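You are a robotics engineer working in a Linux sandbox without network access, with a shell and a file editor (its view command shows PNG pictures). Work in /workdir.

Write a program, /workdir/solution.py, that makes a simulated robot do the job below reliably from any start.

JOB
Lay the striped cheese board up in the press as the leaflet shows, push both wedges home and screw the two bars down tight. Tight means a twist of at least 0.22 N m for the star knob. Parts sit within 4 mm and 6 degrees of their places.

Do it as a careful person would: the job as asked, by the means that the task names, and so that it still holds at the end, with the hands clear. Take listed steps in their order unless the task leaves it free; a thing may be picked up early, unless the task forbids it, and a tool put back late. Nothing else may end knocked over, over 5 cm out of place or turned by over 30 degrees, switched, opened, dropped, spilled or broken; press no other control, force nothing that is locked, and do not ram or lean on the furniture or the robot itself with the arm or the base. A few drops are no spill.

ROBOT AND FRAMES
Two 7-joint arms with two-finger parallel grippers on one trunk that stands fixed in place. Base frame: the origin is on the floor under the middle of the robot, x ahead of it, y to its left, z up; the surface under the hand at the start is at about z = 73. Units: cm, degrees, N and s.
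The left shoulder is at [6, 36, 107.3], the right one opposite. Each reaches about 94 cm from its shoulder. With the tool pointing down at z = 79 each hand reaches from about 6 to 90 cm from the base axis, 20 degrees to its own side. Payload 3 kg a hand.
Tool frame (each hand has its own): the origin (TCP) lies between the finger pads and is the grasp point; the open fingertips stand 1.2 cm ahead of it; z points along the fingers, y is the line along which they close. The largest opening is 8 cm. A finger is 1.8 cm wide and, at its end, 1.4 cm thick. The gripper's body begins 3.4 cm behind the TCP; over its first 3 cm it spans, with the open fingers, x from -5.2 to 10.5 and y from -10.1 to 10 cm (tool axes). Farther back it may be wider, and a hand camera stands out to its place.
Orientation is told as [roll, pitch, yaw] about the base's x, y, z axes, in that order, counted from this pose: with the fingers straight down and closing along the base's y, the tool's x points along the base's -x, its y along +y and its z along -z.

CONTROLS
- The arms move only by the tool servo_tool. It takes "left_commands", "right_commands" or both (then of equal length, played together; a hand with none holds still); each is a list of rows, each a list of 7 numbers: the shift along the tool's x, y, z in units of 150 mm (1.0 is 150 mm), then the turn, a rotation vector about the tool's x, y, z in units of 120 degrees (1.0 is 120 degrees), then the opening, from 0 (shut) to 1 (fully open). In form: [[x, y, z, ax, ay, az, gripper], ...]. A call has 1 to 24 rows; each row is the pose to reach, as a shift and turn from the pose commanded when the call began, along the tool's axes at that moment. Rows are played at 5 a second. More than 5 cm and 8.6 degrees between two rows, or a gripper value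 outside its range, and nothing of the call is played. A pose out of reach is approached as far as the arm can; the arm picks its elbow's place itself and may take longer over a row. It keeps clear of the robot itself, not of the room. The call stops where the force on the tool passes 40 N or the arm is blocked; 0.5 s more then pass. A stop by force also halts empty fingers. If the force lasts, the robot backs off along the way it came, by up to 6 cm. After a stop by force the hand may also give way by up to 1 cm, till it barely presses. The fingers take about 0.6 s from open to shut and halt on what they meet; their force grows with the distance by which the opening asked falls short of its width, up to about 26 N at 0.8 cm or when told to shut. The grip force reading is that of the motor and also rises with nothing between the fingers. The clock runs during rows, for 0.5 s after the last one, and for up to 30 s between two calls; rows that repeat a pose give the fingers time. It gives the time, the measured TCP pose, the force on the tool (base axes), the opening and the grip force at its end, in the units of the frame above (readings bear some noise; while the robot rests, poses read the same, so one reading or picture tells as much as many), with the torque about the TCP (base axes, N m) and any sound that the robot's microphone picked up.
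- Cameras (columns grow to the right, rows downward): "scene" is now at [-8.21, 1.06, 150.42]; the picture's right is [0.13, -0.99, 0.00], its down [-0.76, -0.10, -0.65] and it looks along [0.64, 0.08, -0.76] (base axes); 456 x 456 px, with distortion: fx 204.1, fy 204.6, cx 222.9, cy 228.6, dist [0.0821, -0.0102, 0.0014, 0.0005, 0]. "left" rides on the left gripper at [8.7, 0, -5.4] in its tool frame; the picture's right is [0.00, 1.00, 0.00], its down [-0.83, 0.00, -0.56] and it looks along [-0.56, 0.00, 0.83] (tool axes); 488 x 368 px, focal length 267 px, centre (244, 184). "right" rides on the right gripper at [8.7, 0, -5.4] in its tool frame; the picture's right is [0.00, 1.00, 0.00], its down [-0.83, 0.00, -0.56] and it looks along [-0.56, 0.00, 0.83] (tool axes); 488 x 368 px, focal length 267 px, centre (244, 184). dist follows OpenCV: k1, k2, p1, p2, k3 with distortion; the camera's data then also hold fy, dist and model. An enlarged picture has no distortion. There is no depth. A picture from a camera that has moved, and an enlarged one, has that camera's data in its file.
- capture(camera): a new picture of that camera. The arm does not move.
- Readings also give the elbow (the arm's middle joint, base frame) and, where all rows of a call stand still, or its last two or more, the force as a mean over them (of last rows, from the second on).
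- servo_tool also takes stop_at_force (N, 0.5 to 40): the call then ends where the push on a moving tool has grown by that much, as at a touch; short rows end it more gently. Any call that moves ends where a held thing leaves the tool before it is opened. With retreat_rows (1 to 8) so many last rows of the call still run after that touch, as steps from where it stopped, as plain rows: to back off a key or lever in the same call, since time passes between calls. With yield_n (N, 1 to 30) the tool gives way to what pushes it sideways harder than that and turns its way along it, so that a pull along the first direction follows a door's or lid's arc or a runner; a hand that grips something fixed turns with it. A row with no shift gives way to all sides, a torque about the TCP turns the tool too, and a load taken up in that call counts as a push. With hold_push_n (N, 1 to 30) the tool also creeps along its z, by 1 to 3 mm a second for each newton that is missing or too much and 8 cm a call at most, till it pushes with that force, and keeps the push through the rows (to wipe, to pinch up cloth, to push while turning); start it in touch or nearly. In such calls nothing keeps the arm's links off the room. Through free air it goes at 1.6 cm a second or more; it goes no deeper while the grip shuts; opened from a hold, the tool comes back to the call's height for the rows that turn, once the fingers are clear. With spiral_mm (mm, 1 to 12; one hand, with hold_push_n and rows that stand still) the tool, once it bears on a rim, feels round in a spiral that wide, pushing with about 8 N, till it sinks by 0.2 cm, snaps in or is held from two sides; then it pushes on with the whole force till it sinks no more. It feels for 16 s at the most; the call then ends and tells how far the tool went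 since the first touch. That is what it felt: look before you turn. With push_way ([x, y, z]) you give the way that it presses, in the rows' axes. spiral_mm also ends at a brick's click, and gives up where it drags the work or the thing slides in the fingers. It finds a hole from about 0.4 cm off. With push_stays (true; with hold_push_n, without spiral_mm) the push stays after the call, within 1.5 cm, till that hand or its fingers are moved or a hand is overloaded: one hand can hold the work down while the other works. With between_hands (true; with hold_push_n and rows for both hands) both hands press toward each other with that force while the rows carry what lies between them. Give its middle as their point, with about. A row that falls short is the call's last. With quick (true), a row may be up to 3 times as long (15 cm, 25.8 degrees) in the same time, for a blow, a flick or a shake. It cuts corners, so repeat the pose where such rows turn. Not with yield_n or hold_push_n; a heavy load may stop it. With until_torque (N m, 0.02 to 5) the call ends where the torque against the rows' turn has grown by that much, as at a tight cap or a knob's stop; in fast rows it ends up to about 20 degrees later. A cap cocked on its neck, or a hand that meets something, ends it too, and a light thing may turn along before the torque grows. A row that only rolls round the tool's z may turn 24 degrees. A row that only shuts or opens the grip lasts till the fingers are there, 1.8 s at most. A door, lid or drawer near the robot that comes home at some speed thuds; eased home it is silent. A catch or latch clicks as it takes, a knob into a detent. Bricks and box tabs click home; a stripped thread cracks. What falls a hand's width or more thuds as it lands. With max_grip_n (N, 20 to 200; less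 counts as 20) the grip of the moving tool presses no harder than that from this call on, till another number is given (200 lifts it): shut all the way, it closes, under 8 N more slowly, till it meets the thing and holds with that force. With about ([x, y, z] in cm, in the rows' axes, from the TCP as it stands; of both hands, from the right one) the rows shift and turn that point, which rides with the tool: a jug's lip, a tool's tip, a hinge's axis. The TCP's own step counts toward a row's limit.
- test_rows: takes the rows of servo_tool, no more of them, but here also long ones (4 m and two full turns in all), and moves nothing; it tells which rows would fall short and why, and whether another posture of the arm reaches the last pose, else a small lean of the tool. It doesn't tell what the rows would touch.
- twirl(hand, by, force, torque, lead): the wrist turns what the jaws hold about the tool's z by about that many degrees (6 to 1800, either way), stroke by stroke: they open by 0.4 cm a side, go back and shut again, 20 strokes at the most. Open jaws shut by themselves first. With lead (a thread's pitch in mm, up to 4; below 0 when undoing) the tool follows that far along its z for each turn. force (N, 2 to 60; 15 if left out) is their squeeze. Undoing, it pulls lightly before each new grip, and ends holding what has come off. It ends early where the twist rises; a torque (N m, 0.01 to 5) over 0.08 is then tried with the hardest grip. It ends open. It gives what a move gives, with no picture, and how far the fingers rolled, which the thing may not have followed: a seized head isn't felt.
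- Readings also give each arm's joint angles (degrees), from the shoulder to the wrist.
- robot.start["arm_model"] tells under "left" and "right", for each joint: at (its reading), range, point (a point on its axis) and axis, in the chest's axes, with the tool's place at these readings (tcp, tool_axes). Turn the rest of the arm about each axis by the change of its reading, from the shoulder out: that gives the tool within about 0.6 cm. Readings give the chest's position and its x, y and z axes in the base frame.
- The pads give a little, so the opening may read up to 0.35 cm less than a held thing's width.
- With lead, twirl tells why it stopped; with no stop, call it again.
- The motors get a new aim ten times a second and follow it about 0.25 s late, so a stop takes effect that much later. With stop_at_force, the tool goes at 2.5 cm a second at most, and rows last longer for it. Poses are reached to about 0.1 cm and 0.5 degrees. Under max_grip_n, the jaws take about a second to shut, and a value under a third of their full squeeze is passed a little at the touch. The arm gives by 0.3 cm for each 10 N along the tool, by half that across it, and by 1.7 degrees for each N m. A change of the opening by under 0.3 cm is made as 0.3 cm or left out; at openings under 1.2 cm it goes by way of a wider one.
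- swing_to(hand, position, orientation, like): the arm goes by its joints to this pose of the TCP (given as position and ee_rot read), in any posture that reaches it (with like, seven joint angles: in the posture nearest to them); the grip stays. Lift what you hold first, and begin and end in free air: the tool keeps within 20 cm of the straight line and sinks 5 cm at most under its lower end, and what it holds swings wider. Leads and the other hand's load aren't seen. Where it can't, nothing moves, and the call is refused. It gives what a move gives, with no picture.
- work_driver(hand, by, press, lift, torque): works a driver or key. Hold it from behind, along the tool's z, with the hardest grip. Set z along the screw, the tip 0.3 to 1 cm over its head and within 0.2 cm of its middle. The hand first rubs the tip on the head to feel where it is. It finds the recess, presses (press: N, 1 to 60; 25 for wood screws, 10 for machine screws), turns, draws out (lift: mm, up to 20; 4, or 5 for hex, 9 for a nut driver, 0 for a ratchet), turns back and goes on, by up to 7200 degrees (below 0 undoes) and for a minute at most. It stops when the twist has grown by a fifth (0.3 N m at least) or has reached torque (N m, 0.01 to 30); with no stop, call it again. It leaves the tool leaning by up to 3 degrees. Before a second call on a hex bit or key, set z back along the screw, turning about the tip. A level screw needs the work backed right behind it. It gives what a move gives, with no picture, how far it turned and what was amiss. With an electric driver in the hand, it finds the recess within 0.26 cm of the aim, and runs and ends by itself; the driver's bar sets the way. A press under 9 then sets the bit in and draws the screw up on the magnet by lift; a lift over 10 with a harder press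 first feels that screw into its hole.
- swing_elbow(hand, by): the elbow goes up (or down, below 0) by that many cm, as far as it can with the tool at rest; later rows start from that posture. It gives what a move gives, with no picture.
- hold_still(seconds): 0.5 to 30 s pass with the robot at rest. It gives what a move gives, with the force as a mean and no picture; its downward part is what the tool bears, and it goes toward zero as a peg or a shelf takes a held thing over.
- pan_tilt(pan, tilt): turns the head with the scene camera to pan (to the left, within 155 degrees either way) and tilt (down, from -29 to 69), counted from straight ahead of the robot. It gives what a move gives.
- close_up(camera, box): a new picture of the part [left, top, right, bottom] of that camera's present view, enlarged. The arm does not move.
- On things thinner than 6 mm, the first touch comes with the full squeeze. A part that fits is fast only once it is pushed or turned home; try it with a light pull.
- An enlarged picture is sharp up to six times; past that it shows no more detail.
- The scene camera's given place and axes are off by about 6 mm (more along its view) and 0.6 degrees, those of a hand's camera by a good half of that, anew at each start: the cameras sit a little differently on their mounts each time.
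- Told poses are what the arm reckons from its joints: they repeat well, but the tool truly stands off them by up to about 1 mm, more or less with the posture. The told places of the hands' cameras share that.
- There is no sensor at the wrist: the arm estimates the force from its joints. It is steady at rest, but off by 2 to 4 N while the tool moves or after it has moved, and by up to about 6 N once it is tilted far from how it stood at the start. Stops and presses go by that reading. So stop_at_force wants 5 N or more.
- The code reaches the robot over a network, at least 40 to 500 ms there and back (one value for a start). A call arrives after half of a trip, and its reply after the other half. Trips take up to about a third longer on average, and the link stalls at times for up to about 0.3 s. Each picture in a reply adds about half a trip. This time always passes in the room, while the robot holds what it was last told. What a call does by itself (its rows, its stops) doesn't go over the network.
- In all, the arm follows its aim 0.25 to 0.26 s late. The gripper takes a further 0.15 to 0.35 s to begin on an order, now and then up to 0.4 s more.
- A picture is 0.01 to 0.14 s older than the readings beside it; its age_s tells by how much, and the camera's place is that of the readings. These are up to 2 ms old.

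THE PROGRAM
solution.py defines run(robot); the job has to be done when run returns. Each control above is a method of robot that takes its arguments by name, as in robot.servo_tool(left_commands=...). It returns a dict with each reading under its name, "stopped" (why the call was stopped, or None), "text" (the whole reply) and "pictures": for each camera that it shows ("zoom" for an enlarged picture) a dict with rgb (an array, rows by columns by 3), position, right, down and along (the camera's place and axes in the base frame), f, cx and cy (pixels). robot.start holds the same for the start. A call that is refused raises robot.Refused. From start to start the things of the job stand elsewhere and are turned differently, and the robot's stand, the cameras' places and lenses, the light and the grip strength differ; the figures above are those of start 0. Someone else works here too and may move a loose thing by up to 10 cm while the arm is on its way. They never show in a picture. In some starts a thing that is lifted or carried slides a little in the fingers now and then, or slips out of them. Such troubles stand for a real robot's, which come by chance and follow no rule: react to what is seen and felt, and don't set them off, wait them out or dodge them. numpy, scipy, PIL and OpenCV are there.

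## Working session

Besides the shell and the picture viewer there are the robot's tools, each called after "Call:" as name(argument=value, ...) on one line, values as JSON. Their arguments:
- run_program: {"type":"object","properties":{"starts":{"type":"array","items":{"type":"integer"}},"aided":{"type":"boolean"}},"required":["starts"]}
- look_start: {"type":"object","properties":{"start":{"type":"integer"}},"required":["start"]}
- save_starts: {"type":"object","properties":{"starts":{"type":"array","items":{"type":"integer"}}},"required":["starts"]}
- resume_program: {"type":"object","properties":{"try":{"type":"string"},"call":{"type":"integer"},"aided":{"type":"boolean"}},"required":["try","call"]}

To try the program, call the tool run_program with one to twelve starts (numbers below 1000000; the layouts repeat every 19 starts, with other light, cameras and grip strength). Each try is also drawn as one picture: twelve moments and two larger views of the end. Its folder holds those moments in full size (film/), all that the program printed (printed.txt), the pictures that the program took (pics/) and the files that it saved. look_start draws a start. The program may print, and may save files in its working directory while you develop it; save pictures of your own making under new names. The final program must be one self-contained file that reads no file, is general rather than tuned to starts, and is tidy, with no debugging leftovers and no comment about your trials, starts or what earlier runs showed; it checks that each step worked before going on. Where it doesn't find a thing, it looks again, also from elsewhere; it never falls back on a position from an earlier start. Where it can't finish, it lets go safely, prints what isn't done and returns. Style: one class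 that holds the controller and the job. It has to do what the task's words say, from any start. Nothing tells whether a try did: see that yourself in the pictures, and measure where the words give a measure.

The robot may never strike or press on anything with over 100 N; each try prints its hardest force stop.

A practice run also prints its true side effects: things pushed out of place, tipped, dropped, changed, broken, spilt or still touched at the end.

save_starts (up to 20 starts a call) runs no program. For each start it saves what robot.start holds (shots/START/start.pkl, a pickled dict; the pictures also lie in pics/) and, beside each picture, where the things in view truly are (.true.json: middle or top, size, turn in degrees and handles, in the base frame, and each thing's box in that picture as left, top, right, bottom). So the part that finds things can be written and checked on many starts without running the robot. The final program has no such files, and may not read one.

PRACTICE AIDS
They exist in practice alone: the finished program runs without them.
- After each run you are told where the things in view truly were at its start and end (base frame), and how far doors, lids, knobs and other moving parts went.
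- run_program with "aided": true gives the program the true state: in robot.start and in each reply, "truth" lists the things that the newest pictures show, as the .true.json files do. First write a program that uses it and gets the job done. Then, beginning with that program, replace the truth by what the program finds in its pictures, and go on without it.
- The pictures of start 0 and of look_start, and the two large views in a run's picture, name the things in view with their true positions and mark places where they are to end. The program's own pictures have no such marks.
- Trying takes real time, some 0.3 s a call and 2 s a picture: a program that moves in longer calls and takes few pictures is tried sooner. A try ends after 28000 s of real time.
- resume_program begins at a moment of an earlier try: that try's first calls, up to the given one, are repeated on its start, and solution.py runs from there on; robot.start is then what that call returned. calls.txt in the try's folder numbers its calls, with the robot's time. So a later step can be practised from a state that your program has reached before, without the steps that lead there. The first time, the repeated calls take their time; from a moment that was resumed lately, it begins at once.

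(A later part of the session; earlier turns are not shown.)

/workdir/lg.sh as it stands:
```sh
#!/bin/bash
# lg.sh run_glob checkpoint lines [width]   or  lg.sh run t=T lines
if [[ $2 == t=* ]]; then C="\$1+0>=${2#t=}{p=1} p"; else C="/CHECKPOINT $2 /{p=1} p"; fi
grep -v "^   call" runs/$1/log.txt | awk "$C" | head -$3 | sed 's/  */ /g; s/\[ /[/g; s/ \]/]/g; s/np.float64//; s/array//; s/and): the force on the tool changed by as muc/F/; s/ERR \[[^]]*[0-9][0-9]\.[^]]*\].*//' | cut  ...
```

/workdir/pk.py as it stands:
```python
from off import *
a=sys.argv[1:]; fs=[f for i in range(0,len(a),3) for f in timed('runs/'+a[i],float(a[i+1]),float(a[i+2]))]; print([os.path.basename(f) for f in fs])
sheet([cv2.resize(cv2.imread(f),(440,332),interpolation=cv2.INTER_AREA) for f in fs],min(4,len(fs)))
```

View /workdir/m.png

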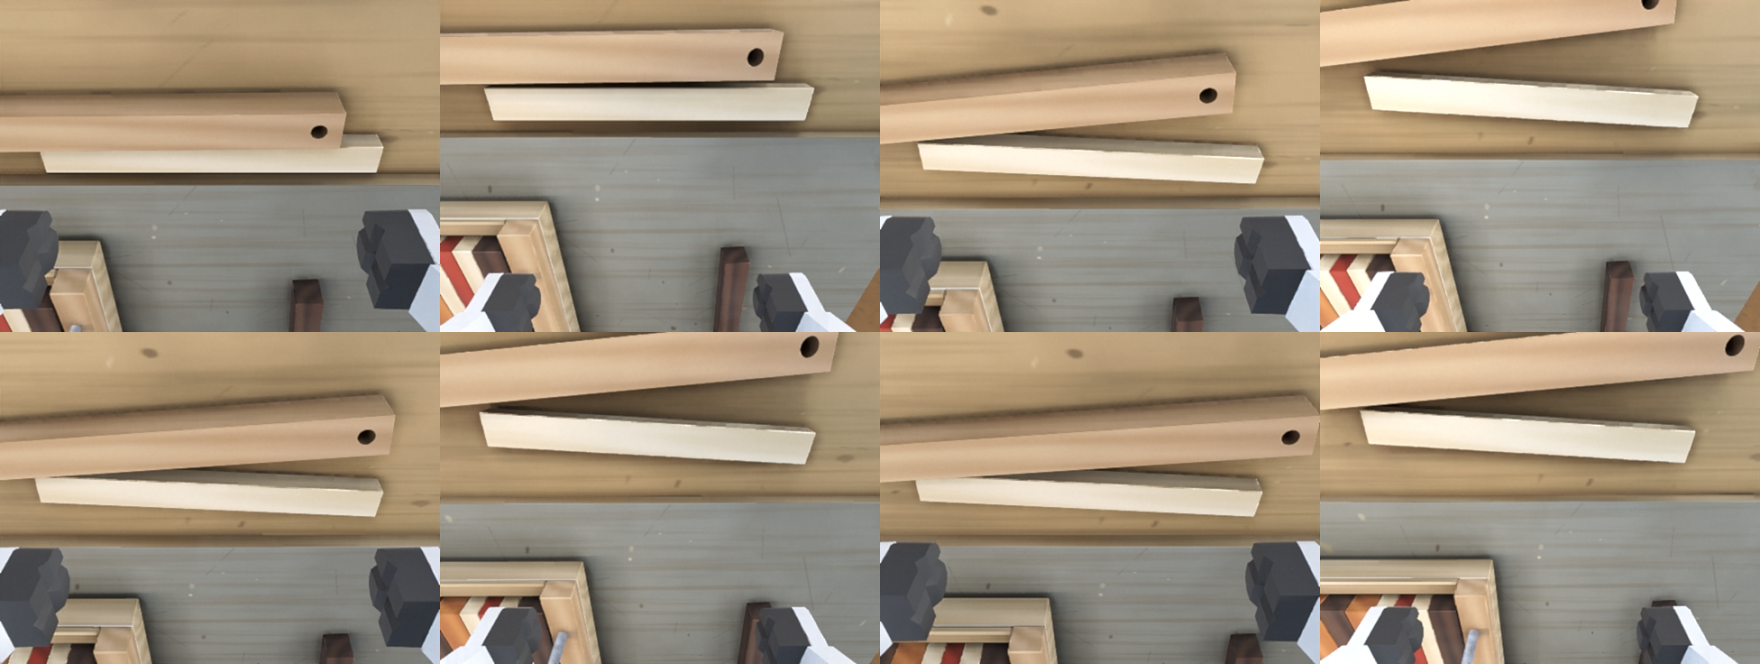

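```bash
cd /workdir && cat src/60_room.py src/48_relief.py; cat off.py t13.py
```

```text
    # ---------------------------------------------------------------- keeping clear of things

    def obstacles(self, centre, radius, but=None):
        """Points of all things near a place, each with how wide a berth it needs."""
        known = np.vstack([carry(self.press, PRESS.skin)]
                          + [carry(part.at, part.shape.skin) for part in self.known(but)])
        points = np.vstack([known, self.clutter])
        berths = np.r_[np.full(len(known), 0.25), np.full(len(self.clutter), 0.9)]
        near = np.linalg.norm(points[:, :2] - centre[:2], axis=1) < radius
        return Record(points=points[near], berths=berths[near])

    def headroom(self, tool, opening, obstacles, care=1.0, load=None):
        """How far a hand, with the load that it may hold, could sink before it met something."""
        shape = hand_shape(round(opening, 1))
        solids = list(shape.solids)
        low = np.vstack([carry(tool, shape.body) - 0.3 * UP,
                         carry(tool, shape.fingers) + 0.15 * UP])
        if load:
            solids.append((carry(load.grip, load.part.shape.points),
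                           moved_planes(load.grip, load.part.shape.hull)))
            low = np.vstack([low, carry(tool, solids[-1][0])])
        rooms = [np.min(low[:, 2] - self.ground_at(low)[0])]
        for k, (piece, planes) in enumerate(solids):
            (west, south, _), (east, north, _) = np.sort(carry(tool, piece), 0)[[0, -1]]
            x, y, _ = obstacles.points.T
            under = (x > west - 3) & (x < east + 3) & (y > south - 3) & (y < north + 3)
            if under.any():
                rooms.append(room_below(moved_planes(tool, planes), obstacles.points[under],
                                        care * (obstacles.berths[under] + 0.5 * (k >= 4))))
        return min(rooms)

    def comfortable(self, hand, tool):
        """Whether an arm takes a pose with its wrist well bent, and inside the bench's far edge."""
        outward = (tool[:3, 3] - self.shoulder[hand]) * (1, 1, 0)
        lean = 90 - angle_between(outward, tool[:3, 2])
        return (FOLDED < self.stretch(hand, tool) < WRIST_REACH
                and self.winding(hand, tool) < 148
                and carry(tool, hand_shape(0).body)[:, 0].max() < self.far_edge
                and lean < max(np.linalg.norm(outward) - 35, 12))

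    def parking(self, hand):
        return self.hand_pose((40, 50 * SIDE[hand], OVERHEAD), 0)

    def park(self, hand):
        if not close(self.parking(hand), self.tool(hand), 2, 10):
            self.go_over(hand, self.parking(hand))

    def straighten(self, hand):
        """Brings the elbow back on top, since it creeps sideways over many moves."""
        if abs(self.reading[hand + "_joint angles"][2]) < 35:
            return
        self.log("straighten", hand, self.reading[hand + "_joint angles"])  # DEV
        with contextlib.suppress(InterruptedError):
            self.park(hand)
        if self.tool(hand)[2, 3] > OVERHEAD - 8:
            with contextlib.suppress(self.robot.Refused):
                self.reading = self.robot.swing_to(
                    hand=hand, position=self.parking(hand)[:3, 3].tolist(), orientation=[0, 0, 0],
                    like=PARKED_JOINTS)
            self.log("straightened", self.reading[hand + "_joint angles"], self.reading["stopped"])  # DEV

    def travel(self, hand, goal):
        """Sends the other hand out of the way, then goes to a pose in free air."""
        self.park(OTHER[hand])
        self.go_over(hand, goal)

    def go_over(self, hand, goal):
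        """Goes up, across at the lowest height that clears everything, and down to a pose."""
        start = self.tool(hand)
        ends = np.array([start[:3, 3], goal[:3, 3]])
        obstacles = self.obstacles(ends.mean(0), np.linalg.norm(ends[1] - ends[0]) / 2 + 28)
        load = self.held if self.held and self.held.hand == hand else None
        opening = max(self.width(hand), self.opening[hand])
        spare = 4.5 if load and load.part.shape.ends else 2.3
        height = max(at[2, 3] + spare - self.headroom(at, opening, obstacles, 2, load)
                     for at in [start] + self.line(hand, start, goal, 2.0))
        stops = [start] + [raised(at, max(height - at[2, 3], 0)) for at in (start, goal)] + [goal]
        poses = [self.within_reach(hand, at, -0.1)
                 for a, b, step in zip(stops, stops[1:], (2.5, 4.0, 2.0))
                 for at in self.line(hand, a, b, step)]
        if not self.play(hand, poses + poses[-1:]):
            raise InterruptedError(self.reading["stopped"] or f"the {hand} arm falls short")

    def hover(self, hand, tool):
        """Goes as near to a pose as the hand can safely get."""
        tool = self.within_reach(hand, tool)
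        room = self.headroom(tool, self.opening[hand], self.obstacles(tool[:3, 3], 20), 2)
        self.travel(hand, raised(tool, max(2.4 - room, 0)))

    def look_from(self, hand, eye, points):
        """An enlarged view of some points from about that place."""
        self.opening[hand] = WIDEST
        self.hover(hand, pose(eye, FINGERS_DOWN) @ pose(-CAMERA_MOUNT[:3, 3]))
        return self.picture(hand, points)

    def touch(self, hand, goal, force=6, step=0.3):
        """Moves gently toward a pose; True if the hand met something on the way."""
        return not self.move(hand, goal, step, stop_at_force=force)

    def let_go(self, hand, by=1.0):
        """Opens a little and draws the fingers out along themselves, then upward."""
        self.jaws(hand, self.width(hand) + by)
        self.held = None
        self.move(hand, raised(self.tool(hand) @ pose((0, 0, -2)), 2.5), 1.0)

    # ---------------------------------------------------------------- the relief of the bench

    def half_bench(self, hand, shift=0):
        """The rows and columns of places from which a hand sees its half of the bench."""
        x, y = self.press[:2, 3]
        return (x + np.array([12, -4 - shift, -22 - 2 * shift]),
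                y + SIDE[hand] * (np.arange(4, 50, 7) + shift))

    def overfly(self, hand, rows, columns):
        """Overlapping pictures of the bench, taken along a zigzag."""
        views, farthest = [], self.press[0, 3] + 12
        for row, x in enumerate(np.clip(rows, 30, farthest)):
            for stop, y in enumerate(columns[::-1 if row % 2 else 1]):
                tool = self.hand_pose((x + 2.5 * (-1) ** stop, y, OVERHEAD), 0,
                                      (0, 0.41 * (farthest - x), 0))
                self.rest(hand, self.within_reach(hand, tool))
                views.append(self.picture(hand))
        return views

    @staticmethod
    def texture(view):
        """The fine detail of a view at half size, with the same contrast everywhere."""
        small = cv2.resize(view.lab, None, fx=0.5, fy=0.5, interpolation=cv2.INTER_AREA)
        fine = small - cv2.GaussianBlur(small, (0, 0), 2.5)
        fine /= np.sqrt(cv2.blur(np.sum(fine ** 2, 2), (5, 5)) + 0.7 ** 2)[..., None]
        return fine * cv2.erode(view.free, np.ones((9, 9)))[::2, ::2, None]

    def sweep_heights(self, view, others):
        """For every other pixel, the height at which the other views agree with it, or NaN."""
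        own, *textures = (self.texture(v) for v in [view] + others)
        marks = np.float32([(60, 10), (180, 10), (180, 90), (60, 90)])
        eye = view.camera[2, 3]
        levels = eye - 1 / np.linspace(1 / (eye - BENCH + 3), 1 / 8, 110)
        likeness = []
        for level in levels:
            points = on_level(view, 2 * marks + 0.5, level)
            warped = sum(cv2.warpPerspective(texture, cv2.getPerspectiveTransform(
                np.float32(project(other, points) - 0.5) / 2, marks), own.shape[1::-1])
                for other, texture in zip(others, textures))
            likeness.append(cv2.blur(cv2.transform(warped * own, np.ones((1, 3))), (7, 7)))
        best, peak = np.argmax(likeness, 0), np.max(likeness, 0)
        rival = np.max([layer * (np.abs(best - k) > 3) for k, layer in enumerate(likeness)], 0)
        clear = (peak > 1.1) & (rival < 0.7 * peak) & (best > 0)
        return np.where(clear, np.float32(levels)[best], np.nan)

    def relief(self, views):
        """Points on the edges of things, where several views agree, and on all surfaces seen."""
        edges, surfaces = [], []
        for view in views:
            near = sorted(views, key=lambda v: np.linalg.norm(v.camera[:3, 3] - view.camera[:3, 3]))
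            view.heights = self.sweep_heights(view, near[1:4])
            slope = np.sqrt(sum(np.sum(cv2.Sobel(view.lab, -1, *way) ** 2, 2)
                                for way in ((1, 0), (0, 1))))
            sharp = (slope > 0.6 * cv2.dilate(slope, np.ones((19, 19))))[::2, ::2]
            rows, columns = np.nonzero(np.isfinite(view.heights))
            pixels = 2 * np.column_stack([columns, rows])
            points = on_level(view, pixels, view.heights[rows, columns, None])
            steep = rays(view, pixels)[:, 2] < -0.25
            edges.append(thinned(points[steep & sharp[rows, columns]], 0.4))
            surfaces.append(thinned(points[steep], 0.9))
        return agreed(edges, 0.4, 3), agreed(surfaces, 0.9, 2)
import glob,pickle,json,sys,time,os
os.environ['OPENBLAS_NUM_THREADS']='1'
_s=''.join(open(f).read() for f in sorted(glob.glob('/workdir/src/[0-8]*.py'))); open('/workdir/lib.py','w').write(_s)
exec(compile(_s,'/workdir/lib.py','exec'))
np.set_printoptions(precision=2,suppress=True,linewidth=200)
class Fake:
    def __init__(s,n): s.start=pickle.load(open(f'/workdir/shots/{n%19}/start.pkl','rb'))
    def capture(s,camera): return s.start
def unslim(j,h,d):
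    T=d['told']; v=j.view_of(dict(rgb=d['rgb'],position=T[:3,3],right=T[:3,0],down=T[:3,1],along=T[:3,2],f=d['focal'],cx=d['centre'][0]+.5,cy=d['centre'][1]+.5),h); return v
def load(run):
    n=int(run.split('start')[1]); d=pickle.load(open(run+'/survey.pkl','rb')); j=CheeseBoardJob(Fake(n)); j.log=lambda *a:None
    j.press,j.balance,j.mount_error=d['press'],d['balance'],d['mount']; rebalance(j)
    return j,[unslim(j,h,v) for h,v in d['V']],truth(n)
def truth(n):
    seen={}
    for c in ['scene','left','right']:
        for t in json.load(open(f'/workdir/shots/{n%19}/pics/000_{c}.true.json'))['things']:
            w=t['name'].split(); t['kind']=w[0] if 'strip' in w else w[-1]; seen[tuple(t['centre'])]=t
    return list(seen.values())
def draw(j,v,parts,sc=1):
    im=cv2.resize(np.ascontiguousarray(v.picture['rgb'][...,::-1]),None,fx=sc,fy=sc,interpolation=cv2.INTER_CUBIC)
    for p in parts:
        e=j.visible_edges(v,p.shape,p.at)
        for u in project(v,carry(p.at,e[:,0])): cv2.circle(im,tuple((((u+.5)*sc-.5)*8).astype(int)),7,(255,255,0),-1,cv2.LINE_AA,3)
    return im
def sheet(ims,cols):
    ims=ims+[ims[0]*0]*(-len(ims)%cols); cv2.imwrite('/workdir/m.png',np.vstack([np.hstack(ims[i:i+cols]) for i in range(0,len(ims),cols)]))
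def tint(j,V,p):
    j.colour_fit(j.best_views(V,carry(p.at,p.shape.points),5),p.kind,p.at); return j.last_tint
def compare(j,V,F,T,kinds):
    T=[t for t in T if t['kind'] in kinds]; used=set(); good=[]
    for p in F:
        c=[(np.linalg.norm(p.at[:3,3]-t['centre']),i) for i,t in enumerate(T) if t['kind']==p.kind]; e,i=min(c)
        if e<.4: used.add(i); good.append(p)
        else: print('  EXTRA',p.kind,p.at[:3,3],p.at[:3,0],'%.2f e=%.2f'%(p.score,e))
        if e<.4 and p.shape is not WIDE and abs(angle_between(p.at[:3,2]*(np.sign(p.at[2,2]) if p.kind in BEAMS else 1),UP)-T[i]['tilt'])>6: print('  TILT',p.kind,p.at[:3,3],p.at[:3,2],T[i]['tilt'])
    for i,t in enumerate(T):
        if i not in used: print('  MISSED',t['kind'],t['centre'],t['tilt'])
    print('  ',' '.join('%s %.2f'%(k,min(p.score for p in good if p.kind==k)) for k in kinds if any(p.kind==k for p in good)))
def topview(P,k=3,sc=2):
    Q=P[(P[:,0]>20.5)&(P[:,0]<110)&(abs(P[:,1])<74)]; Q=Q[np.argsort(Q[:,2])]
    H=np.zeros((90*k,150*k),np.uint8); H[((110-Q[:,0])*k).astype(int),((75-Q[:,1])*k).astype(int)]=np.clip(np.sqrt(np.maximum(Q[:,2]-72.5,.1)/25)*255,1,255)
    im=cv2.applyColorMap(H,cv2.COLORMAP_TURBO); im[H==0]=0; return cv2.resize(im,None,fx=sc,fy=sc,interpolation=0)
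def load2(run):
    j,V,T=load(run); E,S,H=pickle.load(open(run+'/relief.pkl','rb'))
    for v,h in zip(V,H): v.heights=h
    return j,V,T,E,S
def pic(f):
    d=json.load(open(f[:-3]+'json')); d['rgb']=cv2.imread(f)[...,::-1]; return d
def rawviews(run):
    n=int(run.split('start')[1]); j=CheeseBoardJob(Fake(n)); j.log=lambda *a:print(*[np.round(w,2) if isinstance(w,(float,np.floating,np.ndarray)) else w for w in a])
    fs=sorted(glob.glob(run+'/pics/*.png')); fs=fs[[i for i,f in enumerate(fs) if 'zoom' in f][0]+1:]; k=21 if int(run.split('/')[1][:3])>=14 else 9
    return j,{h:[j.view_of(pic(f),h) for f in fs if h in f][:8+k] for h in SIDE}
def load3(run):
    n=int(run.split('start')[1]); j=CheeseBoardJob(Fake(n)); j.log=print
    if os.path.exists(run+'/state0.pkl'):
        d,loose,_=pickle.load(open(run+'/state0.pkl','rb')); d['loose']=loose
    else: d=pickle.load(open(run+'/stock.pkl','rb'))
    vars(j).update(d); j.ground_tree=cKDTree(j.ground[:,:2])
    j.loose=[Record(kind=k,shape=SHAPES[k],at=levelled(at,16/SHAPES[k].half[0]),score=s,misses=0,doubts=0) for k,at,s in d['loose']]
    return j
def why(j,p,step,n=5):
    ob=j.obstacles(p.at[:3,3],34,p); R=[]
    for g in j.grasps(p,step.depth):
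        for h in SIDE:
            tool=p.at@g.tool
            if j.comfortable(h,tool):
                o=j.span(p.shape,inverse(g.tool))+.5; rs=[room_below(moved_planes(tool,pl),ob.points,.4*(ob.berths+.5*(k>=4))) for k,(_,pl) in enumerate(hand_shape(round(o,1)).solids)]
                k=np.argmin(rs); pl=moved_planes(tool,hand_shape(round(o,1)).solids[k][1])
                R.append((j.headroom(tool,o,ob,.4),h,g,k,pl,np.array(rs)))
    print(len(R),'comfortable')
    for r,h,g,k,pl,rs in sorted(R,key=lambda r:-r[0])[:n]:
        i=np.argmin([room_below(pl,ob.points[i:i+1],.4*(ob.berths[i:i+1]+.5*(k>=4))) for i in range(len(ob.points))])
        print('  %.1f'%r,h,'%.0f'%j.heading(h,p.at@g.tool)[0],j.heading(h,p.at@g.tool)[1].round(),k,ob.points[i],rs.round(1))
def picfiles(run):
    return sorted((f for f in glob.glob(run+'/pics/*.png') if not os.path.basename(f).startswith('000')),key=lambda f:int(os.path.basename(f).split('_')[0]))
def timed(run,t0,t1):
    ts=[float(l.split()[1]) for l in open(run+'/calls.txt') if l.split()[-1] in('capture','close_up')]; fs=picfiles(run); assert len(ts)==len(fs),(len(ts),len(fs))
    return [f for t,f in zip(ts,fs) if t0<=t<=t1]
def state(run,k):
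    n=int(run.split('start')[1]); j=CheeseBoardJob(Fake(n)); j.log=lambda *a:None
    d,lo,se=pickle.load(open(run+'/state%d.pkl'%k,'rb')); vars(j).update(d); j.ground_tree=cKDTree(j.ground[:,:2])
    if 'leaflets' not in d: j.leaflets,j.decoys=j.decoys,[]
    j.loose,j.seated=([Record(kind=k,shape=SHAPES[k],at=at,score=s,misses=0,doubts=0) for k,at,s in P] for P in (lo,se)); return j
def views_at(j,run,t0,t1,hand,width=8.0):
    j.reading=dict(j.reading); j.reading[hand+'_gripper_width']=width
    return [j.view_of(pic(f),hand) for f in timed(run,t0,t1)]
def parts_of(j,V,p,bl=()):
    s=j.support(V,p.shape,p.at,bl); e=[round(j.support(V,x,p.at,bl),2) for x in p.shape.ends]; c=j.colour_fit(V,p.kind,p.at,bl)
    print(p.kind,p.at[:3,3],p.at[:3,2],'score %.2f sup %.2f'%(p.score,s),e,'col %.2f'%c,'plain %.2f'%j.plainness(V,p.shape,p.at))
def part(kind,at): return Record(kind=kind,shape=SHAPES[kind],at=at,score=.5,misses=0,doubts=0)
def rebalance(j):
    for h in j.balance: j.balance[h]=j.balance[h]*np.array([1.036,1.004,.96])
    return j
def survey(run,recal=False):
    """job and the 42 survey views of a full run"""
    j=state(run,0); fs=picfiles(run); fs=fs[[i for i,f in enumerate(fs) if 'zoom' in f][0]+1:]; V=[]
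    for h in SIDE:
        P=[pic(f) for f in fs if h in os.path.basename(f)][:29]
        if recal:
            j.mount_error.pop(h); j.balance.pop(h); W=[j.view_of(p,h) for p in P]; j.calibrate(h,W[:8],W[8:])
        V+=[j.view_of(p,h) for p in P[8:]]
    return j,V
def recal(run,py):
    """job calibrated from the pictures of a final-build run; cached"""
    n=int(run.split('start')[1]); j=CheeseBoardJob(Fake(n)); j.log=lambda *a:print(*[np.round(w,2) if isinstance(w,(float,np.floating,np.ndarray)) else w for w in a]); j.truth_error=lambda p:''
    if os.path.exists(run+'/cal.pkl'):
        j.press,j.mount_error,j.balance=pickle.load(open(run+'/cal.pkl','rb')); return j
    fs=picfiles(run); fs=fs[[i for i,f in enumerate(fs) if 'zoom' in f][0]+1:]; j.press=pose((66.3,py,77))
    for h in SIDE:
        W=[j.view_of(pic(f),h) for f in [f for f in fs if h in os.path.basename(f)][:29]]; j.calibrate(h,W[:8],W[8:])
    pickle.dump((j.press,j.mount_error,j.balance),open(run+'/cal.pkl','wb')); return j
def load_view(j,f,hand,width):
    j.reading=dict(j.reading); j.reading[hand+'_gripper_width']=width
    v=j.view_of(pic(f),hand); v.camera=CAMERA_MOUNT@j.mount_error[hand]; return v
_state=state
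def state(run,k):
    j=_state(run,k); j.decoys=[d for d in j.decoys if isinstance(d,tuple)]; return j
from off import *
def chain(j,p,step,g='plan',quiet=True):
    for rep in range(5):
        t=time.time(); g=j.plan_grasp(p,step)
        if not p.shape.ends and (g is None or g.cost>20): g=j.plan_grasp(p,step,12000,g)
        if not g:
            h=j.nearest_hand(p.at); w=j.way_out(h,p); d=j.dragging(h,p,w)
            print('  DRAG',p.kind,p.at[:3,3],w,d and (round(d.cost,2),d.opening,round(j.heading(h,d.tool)[0]),j.heading(h,d.tool)[1].round()),'%.1fs'%(time.time()-t))
            if not d: return
            p.at=pose(w*(2 if p.shape.ends else 5))@p.at; continue
        y,l,_=j.heading(g.hand,p.at@g.tool)
        if g.cost>2.5 or rep or not quiet: print('  ',p.kind,p.at[:3,3].round(1),g.hand,'cost %.1f yaw %.0f'%(g.cost,y),l[:2].round(),g.grip[:3,3],'o %.1f d %.1f %.1fs'%(g.opening,g.depth,time.time()-t),'' if g.trusted else 'untrusted')
        if j.placing(g.hand,g,step) is not None: return
        if p.shape.ends and max(-(g.grip @ twin)[2, 2] for twin in p.shape.twins) < 0.5: print('      handover'); return
        j.held=g; t=time.time()
        for at in j.resting_poses(step):
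            if j.headroom(at@inverse(g.grip),g.width+1,j.obstacles(at[:3,3],34))>0: break
        else: print('      NO ROOM'); return
        print('      aside',at[:3,3].round(1),'tilt %.0f'%angle_between(at[:3,2],UP),'%.0f'%j.heading(g.hand,at@inverse(g.grip))[0],j.heading(g.hand,at@inverse(g.grip))[1][:2].round(),'%.1fs'%(time.time()-t))
        up=max(p.shape.ups,key=lambda u:at[2,:3]@u); p.at=turned(at,swing(at[:3,:3]@up,UP)); j.held=None
if __name__=='__main__':
  for run in sys.argv[1:]:
    j=load3(run); steps=j.plan(); print(run)
    for step in steps:
        P=[p for p in j.loose if p.kind==step.kind]
        if not P: print('  none',step.kind); continue
        G=[j.plan_grasp(p,step) for p in P]; k=np.argmin([g.cost+.03*np.linalg.norm((p.at-j.press@step.seat)[:3,3]) if g else 60 for g,p in zip(G,P)]); g,p=G[k],P[k]
        j.loose=[q for q in j.loose if q is not p]; chain(j,p,step)
        p.at=j.press@step.seat; j.seated.append(p)
```

```bash
cd /workdir && ./lg.sh 035_start124 12 60 200; grep -n "found" runs/035_start124/log.txt | head -24 | cut -c1-100
```

```text
858 CHECKPOINT 12 call 576
858 STEP wedge [-3.3 -9.8 2.3]
858 joints [-12. -30. -10.] [21. 28. 18.]
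869 inspected wedge [96.5 55.12 79.02] [0.45 0. 0.89] [-0.89 0. 0.45] 0.48 
869 drag wedge [-0.97 -0.26 0.] 0.93 8.0 ((-144.00000000000003), ([22.51, -38.96, 0.]))
894 dragged [-5.15 -1.43 -1.5] 0.09 [3.4 -0.5 2.3] None
895 joints [-11. 62. -10.] [-10. -31. -12.]
895 searching wedge left
950 inspected wedge [90.26 47.9 79.09] [0.03 -0.2 0.98] [0.02 -0.98 -0.2] 0.31 
961 inspected wedge [99.6 47.58 78.62] [0.07 0.01 -1.] [-1. -0. -0.07] 0.35 
961 searching wedge left
1043 inspected wedge [90.31 47.35 78.88] [0.5 -0. -0.87] [-0. -1. 0.] 0.32 
1054 inspected wedge [90.36 47.39 78.87] [0.5 0. -0.87] [0. -1. 0.] 0.28 
1066 inspected wedge [46.3 4.12 76.15] [0.89 -0.14 0.43] [-0.25 -0.95 0.2] 0.37 
1066 decoy wedge [46.3 4.12 76.15]
1066 searching wedge right
1151 inspected wedge [91.9 -35.82 76.45] [-0.48 -0.88 -0.] [-0. -0. 1.] 0.31 
1164 inspected wedge [45.97 0.4 74.98] [0.42 -0.39 -0.82] [-0.18 -0.92 0.35] 0.47 
1164 joints [-13. -30. -9.] [35. 23. 10.]
1182 inspected wedge [45.84 -1.58 75.48] [0.42 -0.39 -0.82] [-0.17 -0.92 0.35] 0.46 
1199 inspected wedge [45.64 0.18 75.65] [-0.46 -0.02 0.89] [0.01 -1. -0.02] 0.46 
1216 last look right [0.09 -0. 0.] 0.06 cost 26.56 rot [-9.9, -19.7, 108.9] grip [0.24 0. 0.82]
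1216 TROUBLE the wedge is not where it was
1216 straighten right [-1.0, 31.3, 35.4, 139.9, -19.7, 0.2, -59.3]
1225 straightened [-30.2, -30.2, 7.7, 153.0, 4.5, 57.1, -25.9] None
1225 joints [-12. -30. -10.] [-30. -30. 8.]
1231 inspected wedge [45.88 0.08 75.55] [-0.42 0.05 0.91] [-0.02 -1. 0.05] 0.41 
1247 last look left [-0.07 -0. -0.] 0.19 cost 25.81 rot [19.0, 34.2, -63.8] grip [-0.42 0. 0.7]
1253 closed 0.0 3.6 [0.03 0.05 0.05]
1256 TROUBLE the fingers missed the wedge
1256 joints [33. 41. 21.] [-30. -30. 8.]
1262 inspected wedge [46.03 -0.72 75.23] [-0.42 0.05 0.91] [-0.03 -1. 0.05] 0.43 
1282 last look right [-0.04 0.01 0.] 0.12 cost 25.19 rot [-7.7, -16.9, 106.1] grip [0.24 0. 0.82]
1287 closed 0.0 3.6 [0. -0.02 -0.01]
1290 TROUBLE the fingers missed the wedge
1290 joints [-11. -30. -11.] [16. 26. 25.]
1296 inspected wedge [45.87 -0.46 75.37] [-0.42 -0.08 0.9] [0.04 -1. -0.07] 0.4 
1296 drag wedge [-0.5 -0.87 0.] -0.49 0 ((-2.842170943040401e-14), ([0., -0., 0.]))
1320 dragged [-2.57 -4.34 -4.44] -1.53 [2.5 6.5 6.7] None
1321 joints [-11. -30. -11.] [50. 27. -8.]
1321 searching wedge right
1327 straighten right [17.6, -37.6, -38.0, 152.0, -25.2, 62.0, -1.7]
1329 straightened [-29.6, -30.2, 7.1, 153.0, 4.1, 57.2, -25.9] None
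1339 found bar [46.12 -19.94 74.01] 94 9 0.72
1373 inspected wedge [45.96 -3.82 75.05] [0.43 0.23 -0.87] [-0.1 0.97 0.2] 0.46 
1373 straighten right [5.0, 24.7, 39.1, 121.6, -24.0, 41.3, 60.0]
1384 straightened [-29.5, -30.2, 6.8, 153.0, 4.2, 57.3, -26.0] None
1384 joints [-11. -30. -11.] [-30. -30. 7.]
1391 inspected wedge [45.79 -3.9 75.44] [-0.44 -0.23 0.87] [0.1 -0.97 -0.21] 0.46 
1412 last look left [-0.06 0.01 -0.] 0.26 cost 30.55 rot [33.0, 47.0, -37.4] grip [-0.46 0. 0.72]
1412 TROUBLE the wedge is not where it was
1412 joints [38. 60. 25.] [-29. -30. 6.]
1422 inspected wedge [45.95 -3.78 75.09] [0.44 0.23 -0.87] [-0.1 0.97 0.21] 0.47 
1437 last look right [0.03 -0.05 0.] 0.48 cost 22.76 rot [-22.3, 29.6, 80.7] grip [-0.42 0. 0.7]
1443 closed 0.0 3.6 [0.01 0.05 0.01]
1446 TROUBLE the fingers missed the wedge
1446 joints [-12. -30. -10.] [18. 34. 32.]
1453 inspected wedge [45.87 -3.81 75.2] [-0.44 -0.23 0.87] [0.1 -0.97 -0.21] 0.47 
1477 last look left [0.02 -0. -0.] 0.05 cost 32.14 rot [-23.5, -21.5, 132.9] grip [0.4 0. 1.54]
1477 TROUBLE the wedge is not where it was
4:124 found bar [43.82 22.   74.88] 70 6 0.79
5:124 found cream [68.43 36.81 75.41] 179 2 0.76
6:124 found cream [ 68.77 -30.51  75.26] -179 0 0.75
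7:124 found cream [68.47 18.44 75.41] -1 2 0.74
8:124 found orange [68.49 32.25 75.37] -1 2 0.73
9:124 found bar [ 46.07 -16.17  74.09] 93 3 0.7
10:124 found red [ 69.11 -39.77  75.18] 0 3 0.66
11:124 found red [69.08 23.03 75.39] -180 1 0.64
12:124 found cream [ 68.79 -25.97  75.17] -179 1 0.64
13:124 found orange [ 68.79 -21.32  75.16] 1 92 0.63
14:124 found brown [68.77 27.59 75.34] -179 3 0.62
15:124 found knob [83.44 40.01 75.36] 12 0 0.64
16:124 found knob [91.82 27.7  75.25] 0 0 0.63
17:124 found knob [85.37 32.4  75.33] -7 0 0.59
373:1339 found bar [ 46.12 -19.94  74.01] 94 9 0.72
637:    raise RuntimeError(f"no {step.kind} is to be found")
638:RuntimeError: no wedge is to be found
```

```bash
cd /workdir && python3 pk.py 035_start124 1143 1151 035_start124 1156 1164 035_start124 860 869 035_start124 940 950; sed -n 1,175p src/50_survey.py
```

```text
['767_zoom.png', '771_zoom.png', '773_zoom.png', '629_zoom.png', '631_zoom.png', '655_zoom.png', '657_zoom.png']

    # ---------------------------------------------------------------- finding the parts

    def solids(self, parts=()):
        """The convex pieces of the press and of some parts, which may hide other things."""
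        things = [(PRESS, self.press)] + [(part.shape, part.at) for part in parts]
        return [moved_planes(at, planes) for shape, at in things
                for planes in shape.solids[:4] + shape.solids[12:]]

    def blockers(self, views, points, parts):
        """Those solids that stand between any of the views and the points."""
        return [planes for planes in self.solids(parts)
                if any(hidden_by(planes, view.camera[:3, 3], points).any() for view in views)]

    def best_views(self, views, points, count):
        """The views that show the points best."""
        merits = [self.in_sight(view, points).mean()
                  / np.linalg.norm(view.camera[:3, 3] - points.mean(0)) for view in views]
        return [views[k] for k in np.argsort(merits)[::-1][:count] if merits[k] > 0]

    @staticmethod
    def outside(part, points):
        """How far points lie outside the box of a part."""
        return (np.abs(carry(inverse(part.at), points)) - part.shape.half).max(-1)

    def unexplained(self, points, parts, margin):
        """Which of the points belong neither to the press nor to one of the parts."""
        local = carry(inverse(self.press), points)
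        gaps = [beyond(planes, local) for planes in PRESS.solids]
        return np.min(gaps + [self.outside(part, points) for part in parts], 0) > margin

    def colour_likeness(self, views, kind, points, blockers=()):
        """How well, 0 to 1, each point has the colour of that kind of part; NaN if unseen."""
        total, count = 0, 0
        for view in views:
            lab = sample(view.lab, project(view, points))
            lightness = lab[:, :1] + 16
            tint = np.hstack([np.log(lightness), lab[:, 1:] / lightness]) - TINTS[kind]
            spread = 0.15 if kind == "knob" else 0.09 + 0.16 * np.linalg.norm(TINTS[kind][1:])
            seen = self.in_sight(view, points, blockers)
            total += seen / (1 + np.sum((tint / (0.5, spread, spread)) ** 2, 1) ** 2)
            count += seen
        return total / np.where(count, count, np.nan)

    @staticmethod
    def upper_face(shape, at, rows, columns, share=0.6):
        """A grid of points on the middle of the face that looks up, or a ring round its bore."""
        if shape is KNOB and at[2, 2] < -0.7:
            return carry(at, np.insert(circle(0.65, rows * columns), 2, -shape.half[2], 1))
        axis = np.abs(at[2, :3]).argmax()
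        grid = list(itertools.product(np.linspace(-share, share, rows),
                                      np.linspace(-0.5, 0.5, columns)))
        if shape is KNOB and axis < 2:
            return carry(at, np.insert(grid, 2, 0.5, 1) * shape.half)
        return carry(at, np.insert(grid, axis, np.sign(at[2, axis]), 1) * shape.half)

    def colour_fit(self, views, kind, at, blockers=()):
        """How well, 0 to 1, the face that looks up has the colour of that kind of part."""
        spots = self.upper_face(SHAPES[kind], at, 9, 3, 0.8 if kind in BEAMS else 0.5)
        likeness = self.colour_likeness(views, kind, spots + 0.05 * UP, blockers)
        return np.nansum(likeness) / (np.isfinite(likeness).sum() + 0.1)

    def plainness(self, views, shape, at):
        """Near 1 if the face that looks up is plain, near 0 if it is as busy as a drawing."""
        spots = self.upper_face(shape, at, 7, 6)
        faces = [sample(view.lab, project(view, spots)).reshape(7, 6, 3) for view in views]
        steps = [np.linalg.norm(np.diff(faces, axis=axis), axis=3).mean() for axis in (1, 2)]
        return 1 / (1 + (np.mean(steps) / 9) ** 6)

    def flatness(self, views, at):
        """How well, up to 1, two views of a place agree if it is a picture on a slanting sheet."""
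        grid, best = self.level_grid((-2.5, -3.5), (3.5, 3.5), 0.15, 0), 0
        for tilt, yaw, depth in itertools.product((53, 60, 67), (-7, 0, 7), np.arange(-2, 3, 0.1)):
            sheet = carry(pose(at[:3, 3], turn(UP * yaw) @ turn((0, -tilt, 0))), grid + depth * UP)
            pixels = [project(view, sheet) for view in views]
            seen = np.all([sample(view.free, spot) for view, spot in zip(views, pixels)], 0)
            patches = [sample(view.lab, spot) for view, spot in zip(views, pixels)]
            a, b = (unit((cv2.blur(patch, (2, 2)) - cv2.blur(patch, (8, 8)))[seen].ravel())
                    for patch in patches)
            best = max(best, a @ b)
        return best

    def judged(self, views, kind, at, blockers=()):
        """A part's record, with a score from its edges, its ends, its colour and its place.

        A glossy knob may pass by its edges alone, since glare spoils its colour.
        """
        shape = SHAPES[kind]
        edges = self.support(views, shape, at, blockers)
        if shape.ends:
            seen = [self.support(views, end, at, blockers) for end in shape.ends
                    if sum(len(self.visible_edges(v, end, at, blockers)) for v in views) > 6]
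            score = 0.6 * edges + 0.4 * min(seen, default=0.3)
        else:
            score = edges * self.plainness(views, shape, at)
        score *= 0.4 + 0.6 * self.colour_fit(views, kind, at, blockers)
        if shape is KNOB:
            score = max(score, edges - 0.25)
        core = carry(at, shape.points * (1 - 0.35 / shape.half))
        sunk = np.any([beyond(planes, core) < 0 for planes in blockers], 0)
        score *= self.footing(shape, at) * (1 - 0.5 * np.mean(sunk))
        return Record(kind=kind, shape=shape, at=at, score=score, misses=0, doubts=0)

    def over_press(self, at, margin=0):
        return np.abs(carry(inverse(self.press), at[:3, 3])[:2]).max() < 14 + margin

    def footing(self, shape, at):
        """1 if a part could lie so; 0 if it would float, sink into the bench or be a decoy."""
        decoys = [carry(decoy, shape.skin) + UP for kind, decoy in self.decoys
                  if SHAPES[kind] is shape]
        foot = carry(at, shape.points)[:, 2].min()
        ceiling = STUD_TOP + 1 if self.over_press(at, shape.half[0] / 2) else 0.5
        x, y, z = (np.vstack([self.leaflets] + decoys) - at[:3, 3]).T
        if foot > self.press[2, 3] + ceiling or np.any((x * x + y * y < 0.3) & (z > -0.9)):
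            return 0
        around = self.ground[self.ground_tree.query(at[:2, 3], 60)[1]]
        ringed = not shape.ends and np.linalg.norm((around.mean(0) - at[:3, 3])[:2]) < 2
        ground = np.percentile(around[:, 2], 12) if ringed else BENCH
        return np.interp(foot - ground, (-1.8, -0.4), (0, 1))

    def polished(self, views, finds, blockers, keep, reach=0.5):
        """The best of some rough finds, drawn onto the edges; a new tilt has to be worth it."""
        fits = []
        for part in sorted(finds, key=lambda part: -part.score)[:keep]:
            for stiffness in (FREE,) if part.shape.ends else (FREE, LEVEL):
                at = self.fit(views, part.shape, part.at, reach, stiffness, blockers)
                fits.append((self.judged(views, part.kind, at, blockers), stiffness is LEVEL))
        return max(fits, key=lambda fit: fit[0].score + 0.04 * fit[1], default=(None,))[0]

    def turned_right(self, views, part, blockers):
        """Decides between the ways in which a part would look almost the same."""
        if part.score < (0.7 if part.shape.ends else 0.4) * LEAST_SCORE:
            return part
        finds = [self.judged(views, part.kind, part.at @ twin, blockers)
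                 for twin in part.shape.look_alikes]
        return self.polished(views, finds, blockers, len(finds), 0.4)

    def slid_right(self, views, part, blockers):
        """Seeks the ends of a strip or bar all along its line, where its long edges fit anyhow."""
        if not part.shape.ends or part.score > CLEAR_SCORE:
            return part
        guesses = [part.at @ pose((x, 0, 0)) for x in range(-12, 13, 2)]
        finds = [self.judged(views, part.kind, at, blockers) for at in self.hunt(
            views, part.shape.tips, guesses, (1, 0, 0), 0.125, 4, blockers, part.at)]
        rival = self.polished(views, finds, blockers, len(finds))
        return rival if rival.score > part.score + 0.1 else part

    @staticmethod
    def lines_in(view):
        """Straight edges of a view, in space, that are long enough to belong to a strip or bar."""
        for channel in (2.5 * view.lab[..., 0], 3 * view.lab[..., 1] + 2 * view.lab[..., 2] + 20):
            found = cv2.createLineSegmentDetector().detect(np.uint8(np.clip(channel, 0, 255)))[0]
            for ends in [] if found is None else found.reshape(-1, 2, 2):
                if np.linalg.norm(ends[1] - ends[0]) < 25:
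                    continue
                pixels = np.linspace(*ends, 20)
                points = on_level(view, pixels, sample(view.heights, pixels / 2)[:, None])
                points = points[np.isfinite(points[:, 2])]
                if len(points) >= 8:
                    a, b = (np.median(half, 0) for half in np.array_split(points, 2))
                    if 2.5 < np.linalg.norm(b - a) < 15 and abs(unit(b - a)[2]) < 0.4:
                        yield np.array([1.5 * a - 0.5 * b, 1.5 * b - 0.5 * a])

    def beam_along(self, ends, views, kinds, known):
        """The strip or bar that best explains a line in space as one of its upper edges."""
        along = unit(ends[1] - ends[0])
        across = unit(np.cross(UP, along))
        frame = pose(ends.mean(0), np.column_stack([along, across, np.cross(along, across)]))
        spine = carry(frame, [(x, 0, 0) for x in range(-12, 13, 4)])
        views = self.best_views(views, spine, 7)[::2]
        blockers = self.blockers(views, spine - 2 * UP, known)
        finds = []
        for side, kind in itertools.product((-1, 1), kinds if views else ()):
            shape = SHAPES[kind]
            guesses = [frame @ spin((roll, 0, 0)) @ pose(
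```

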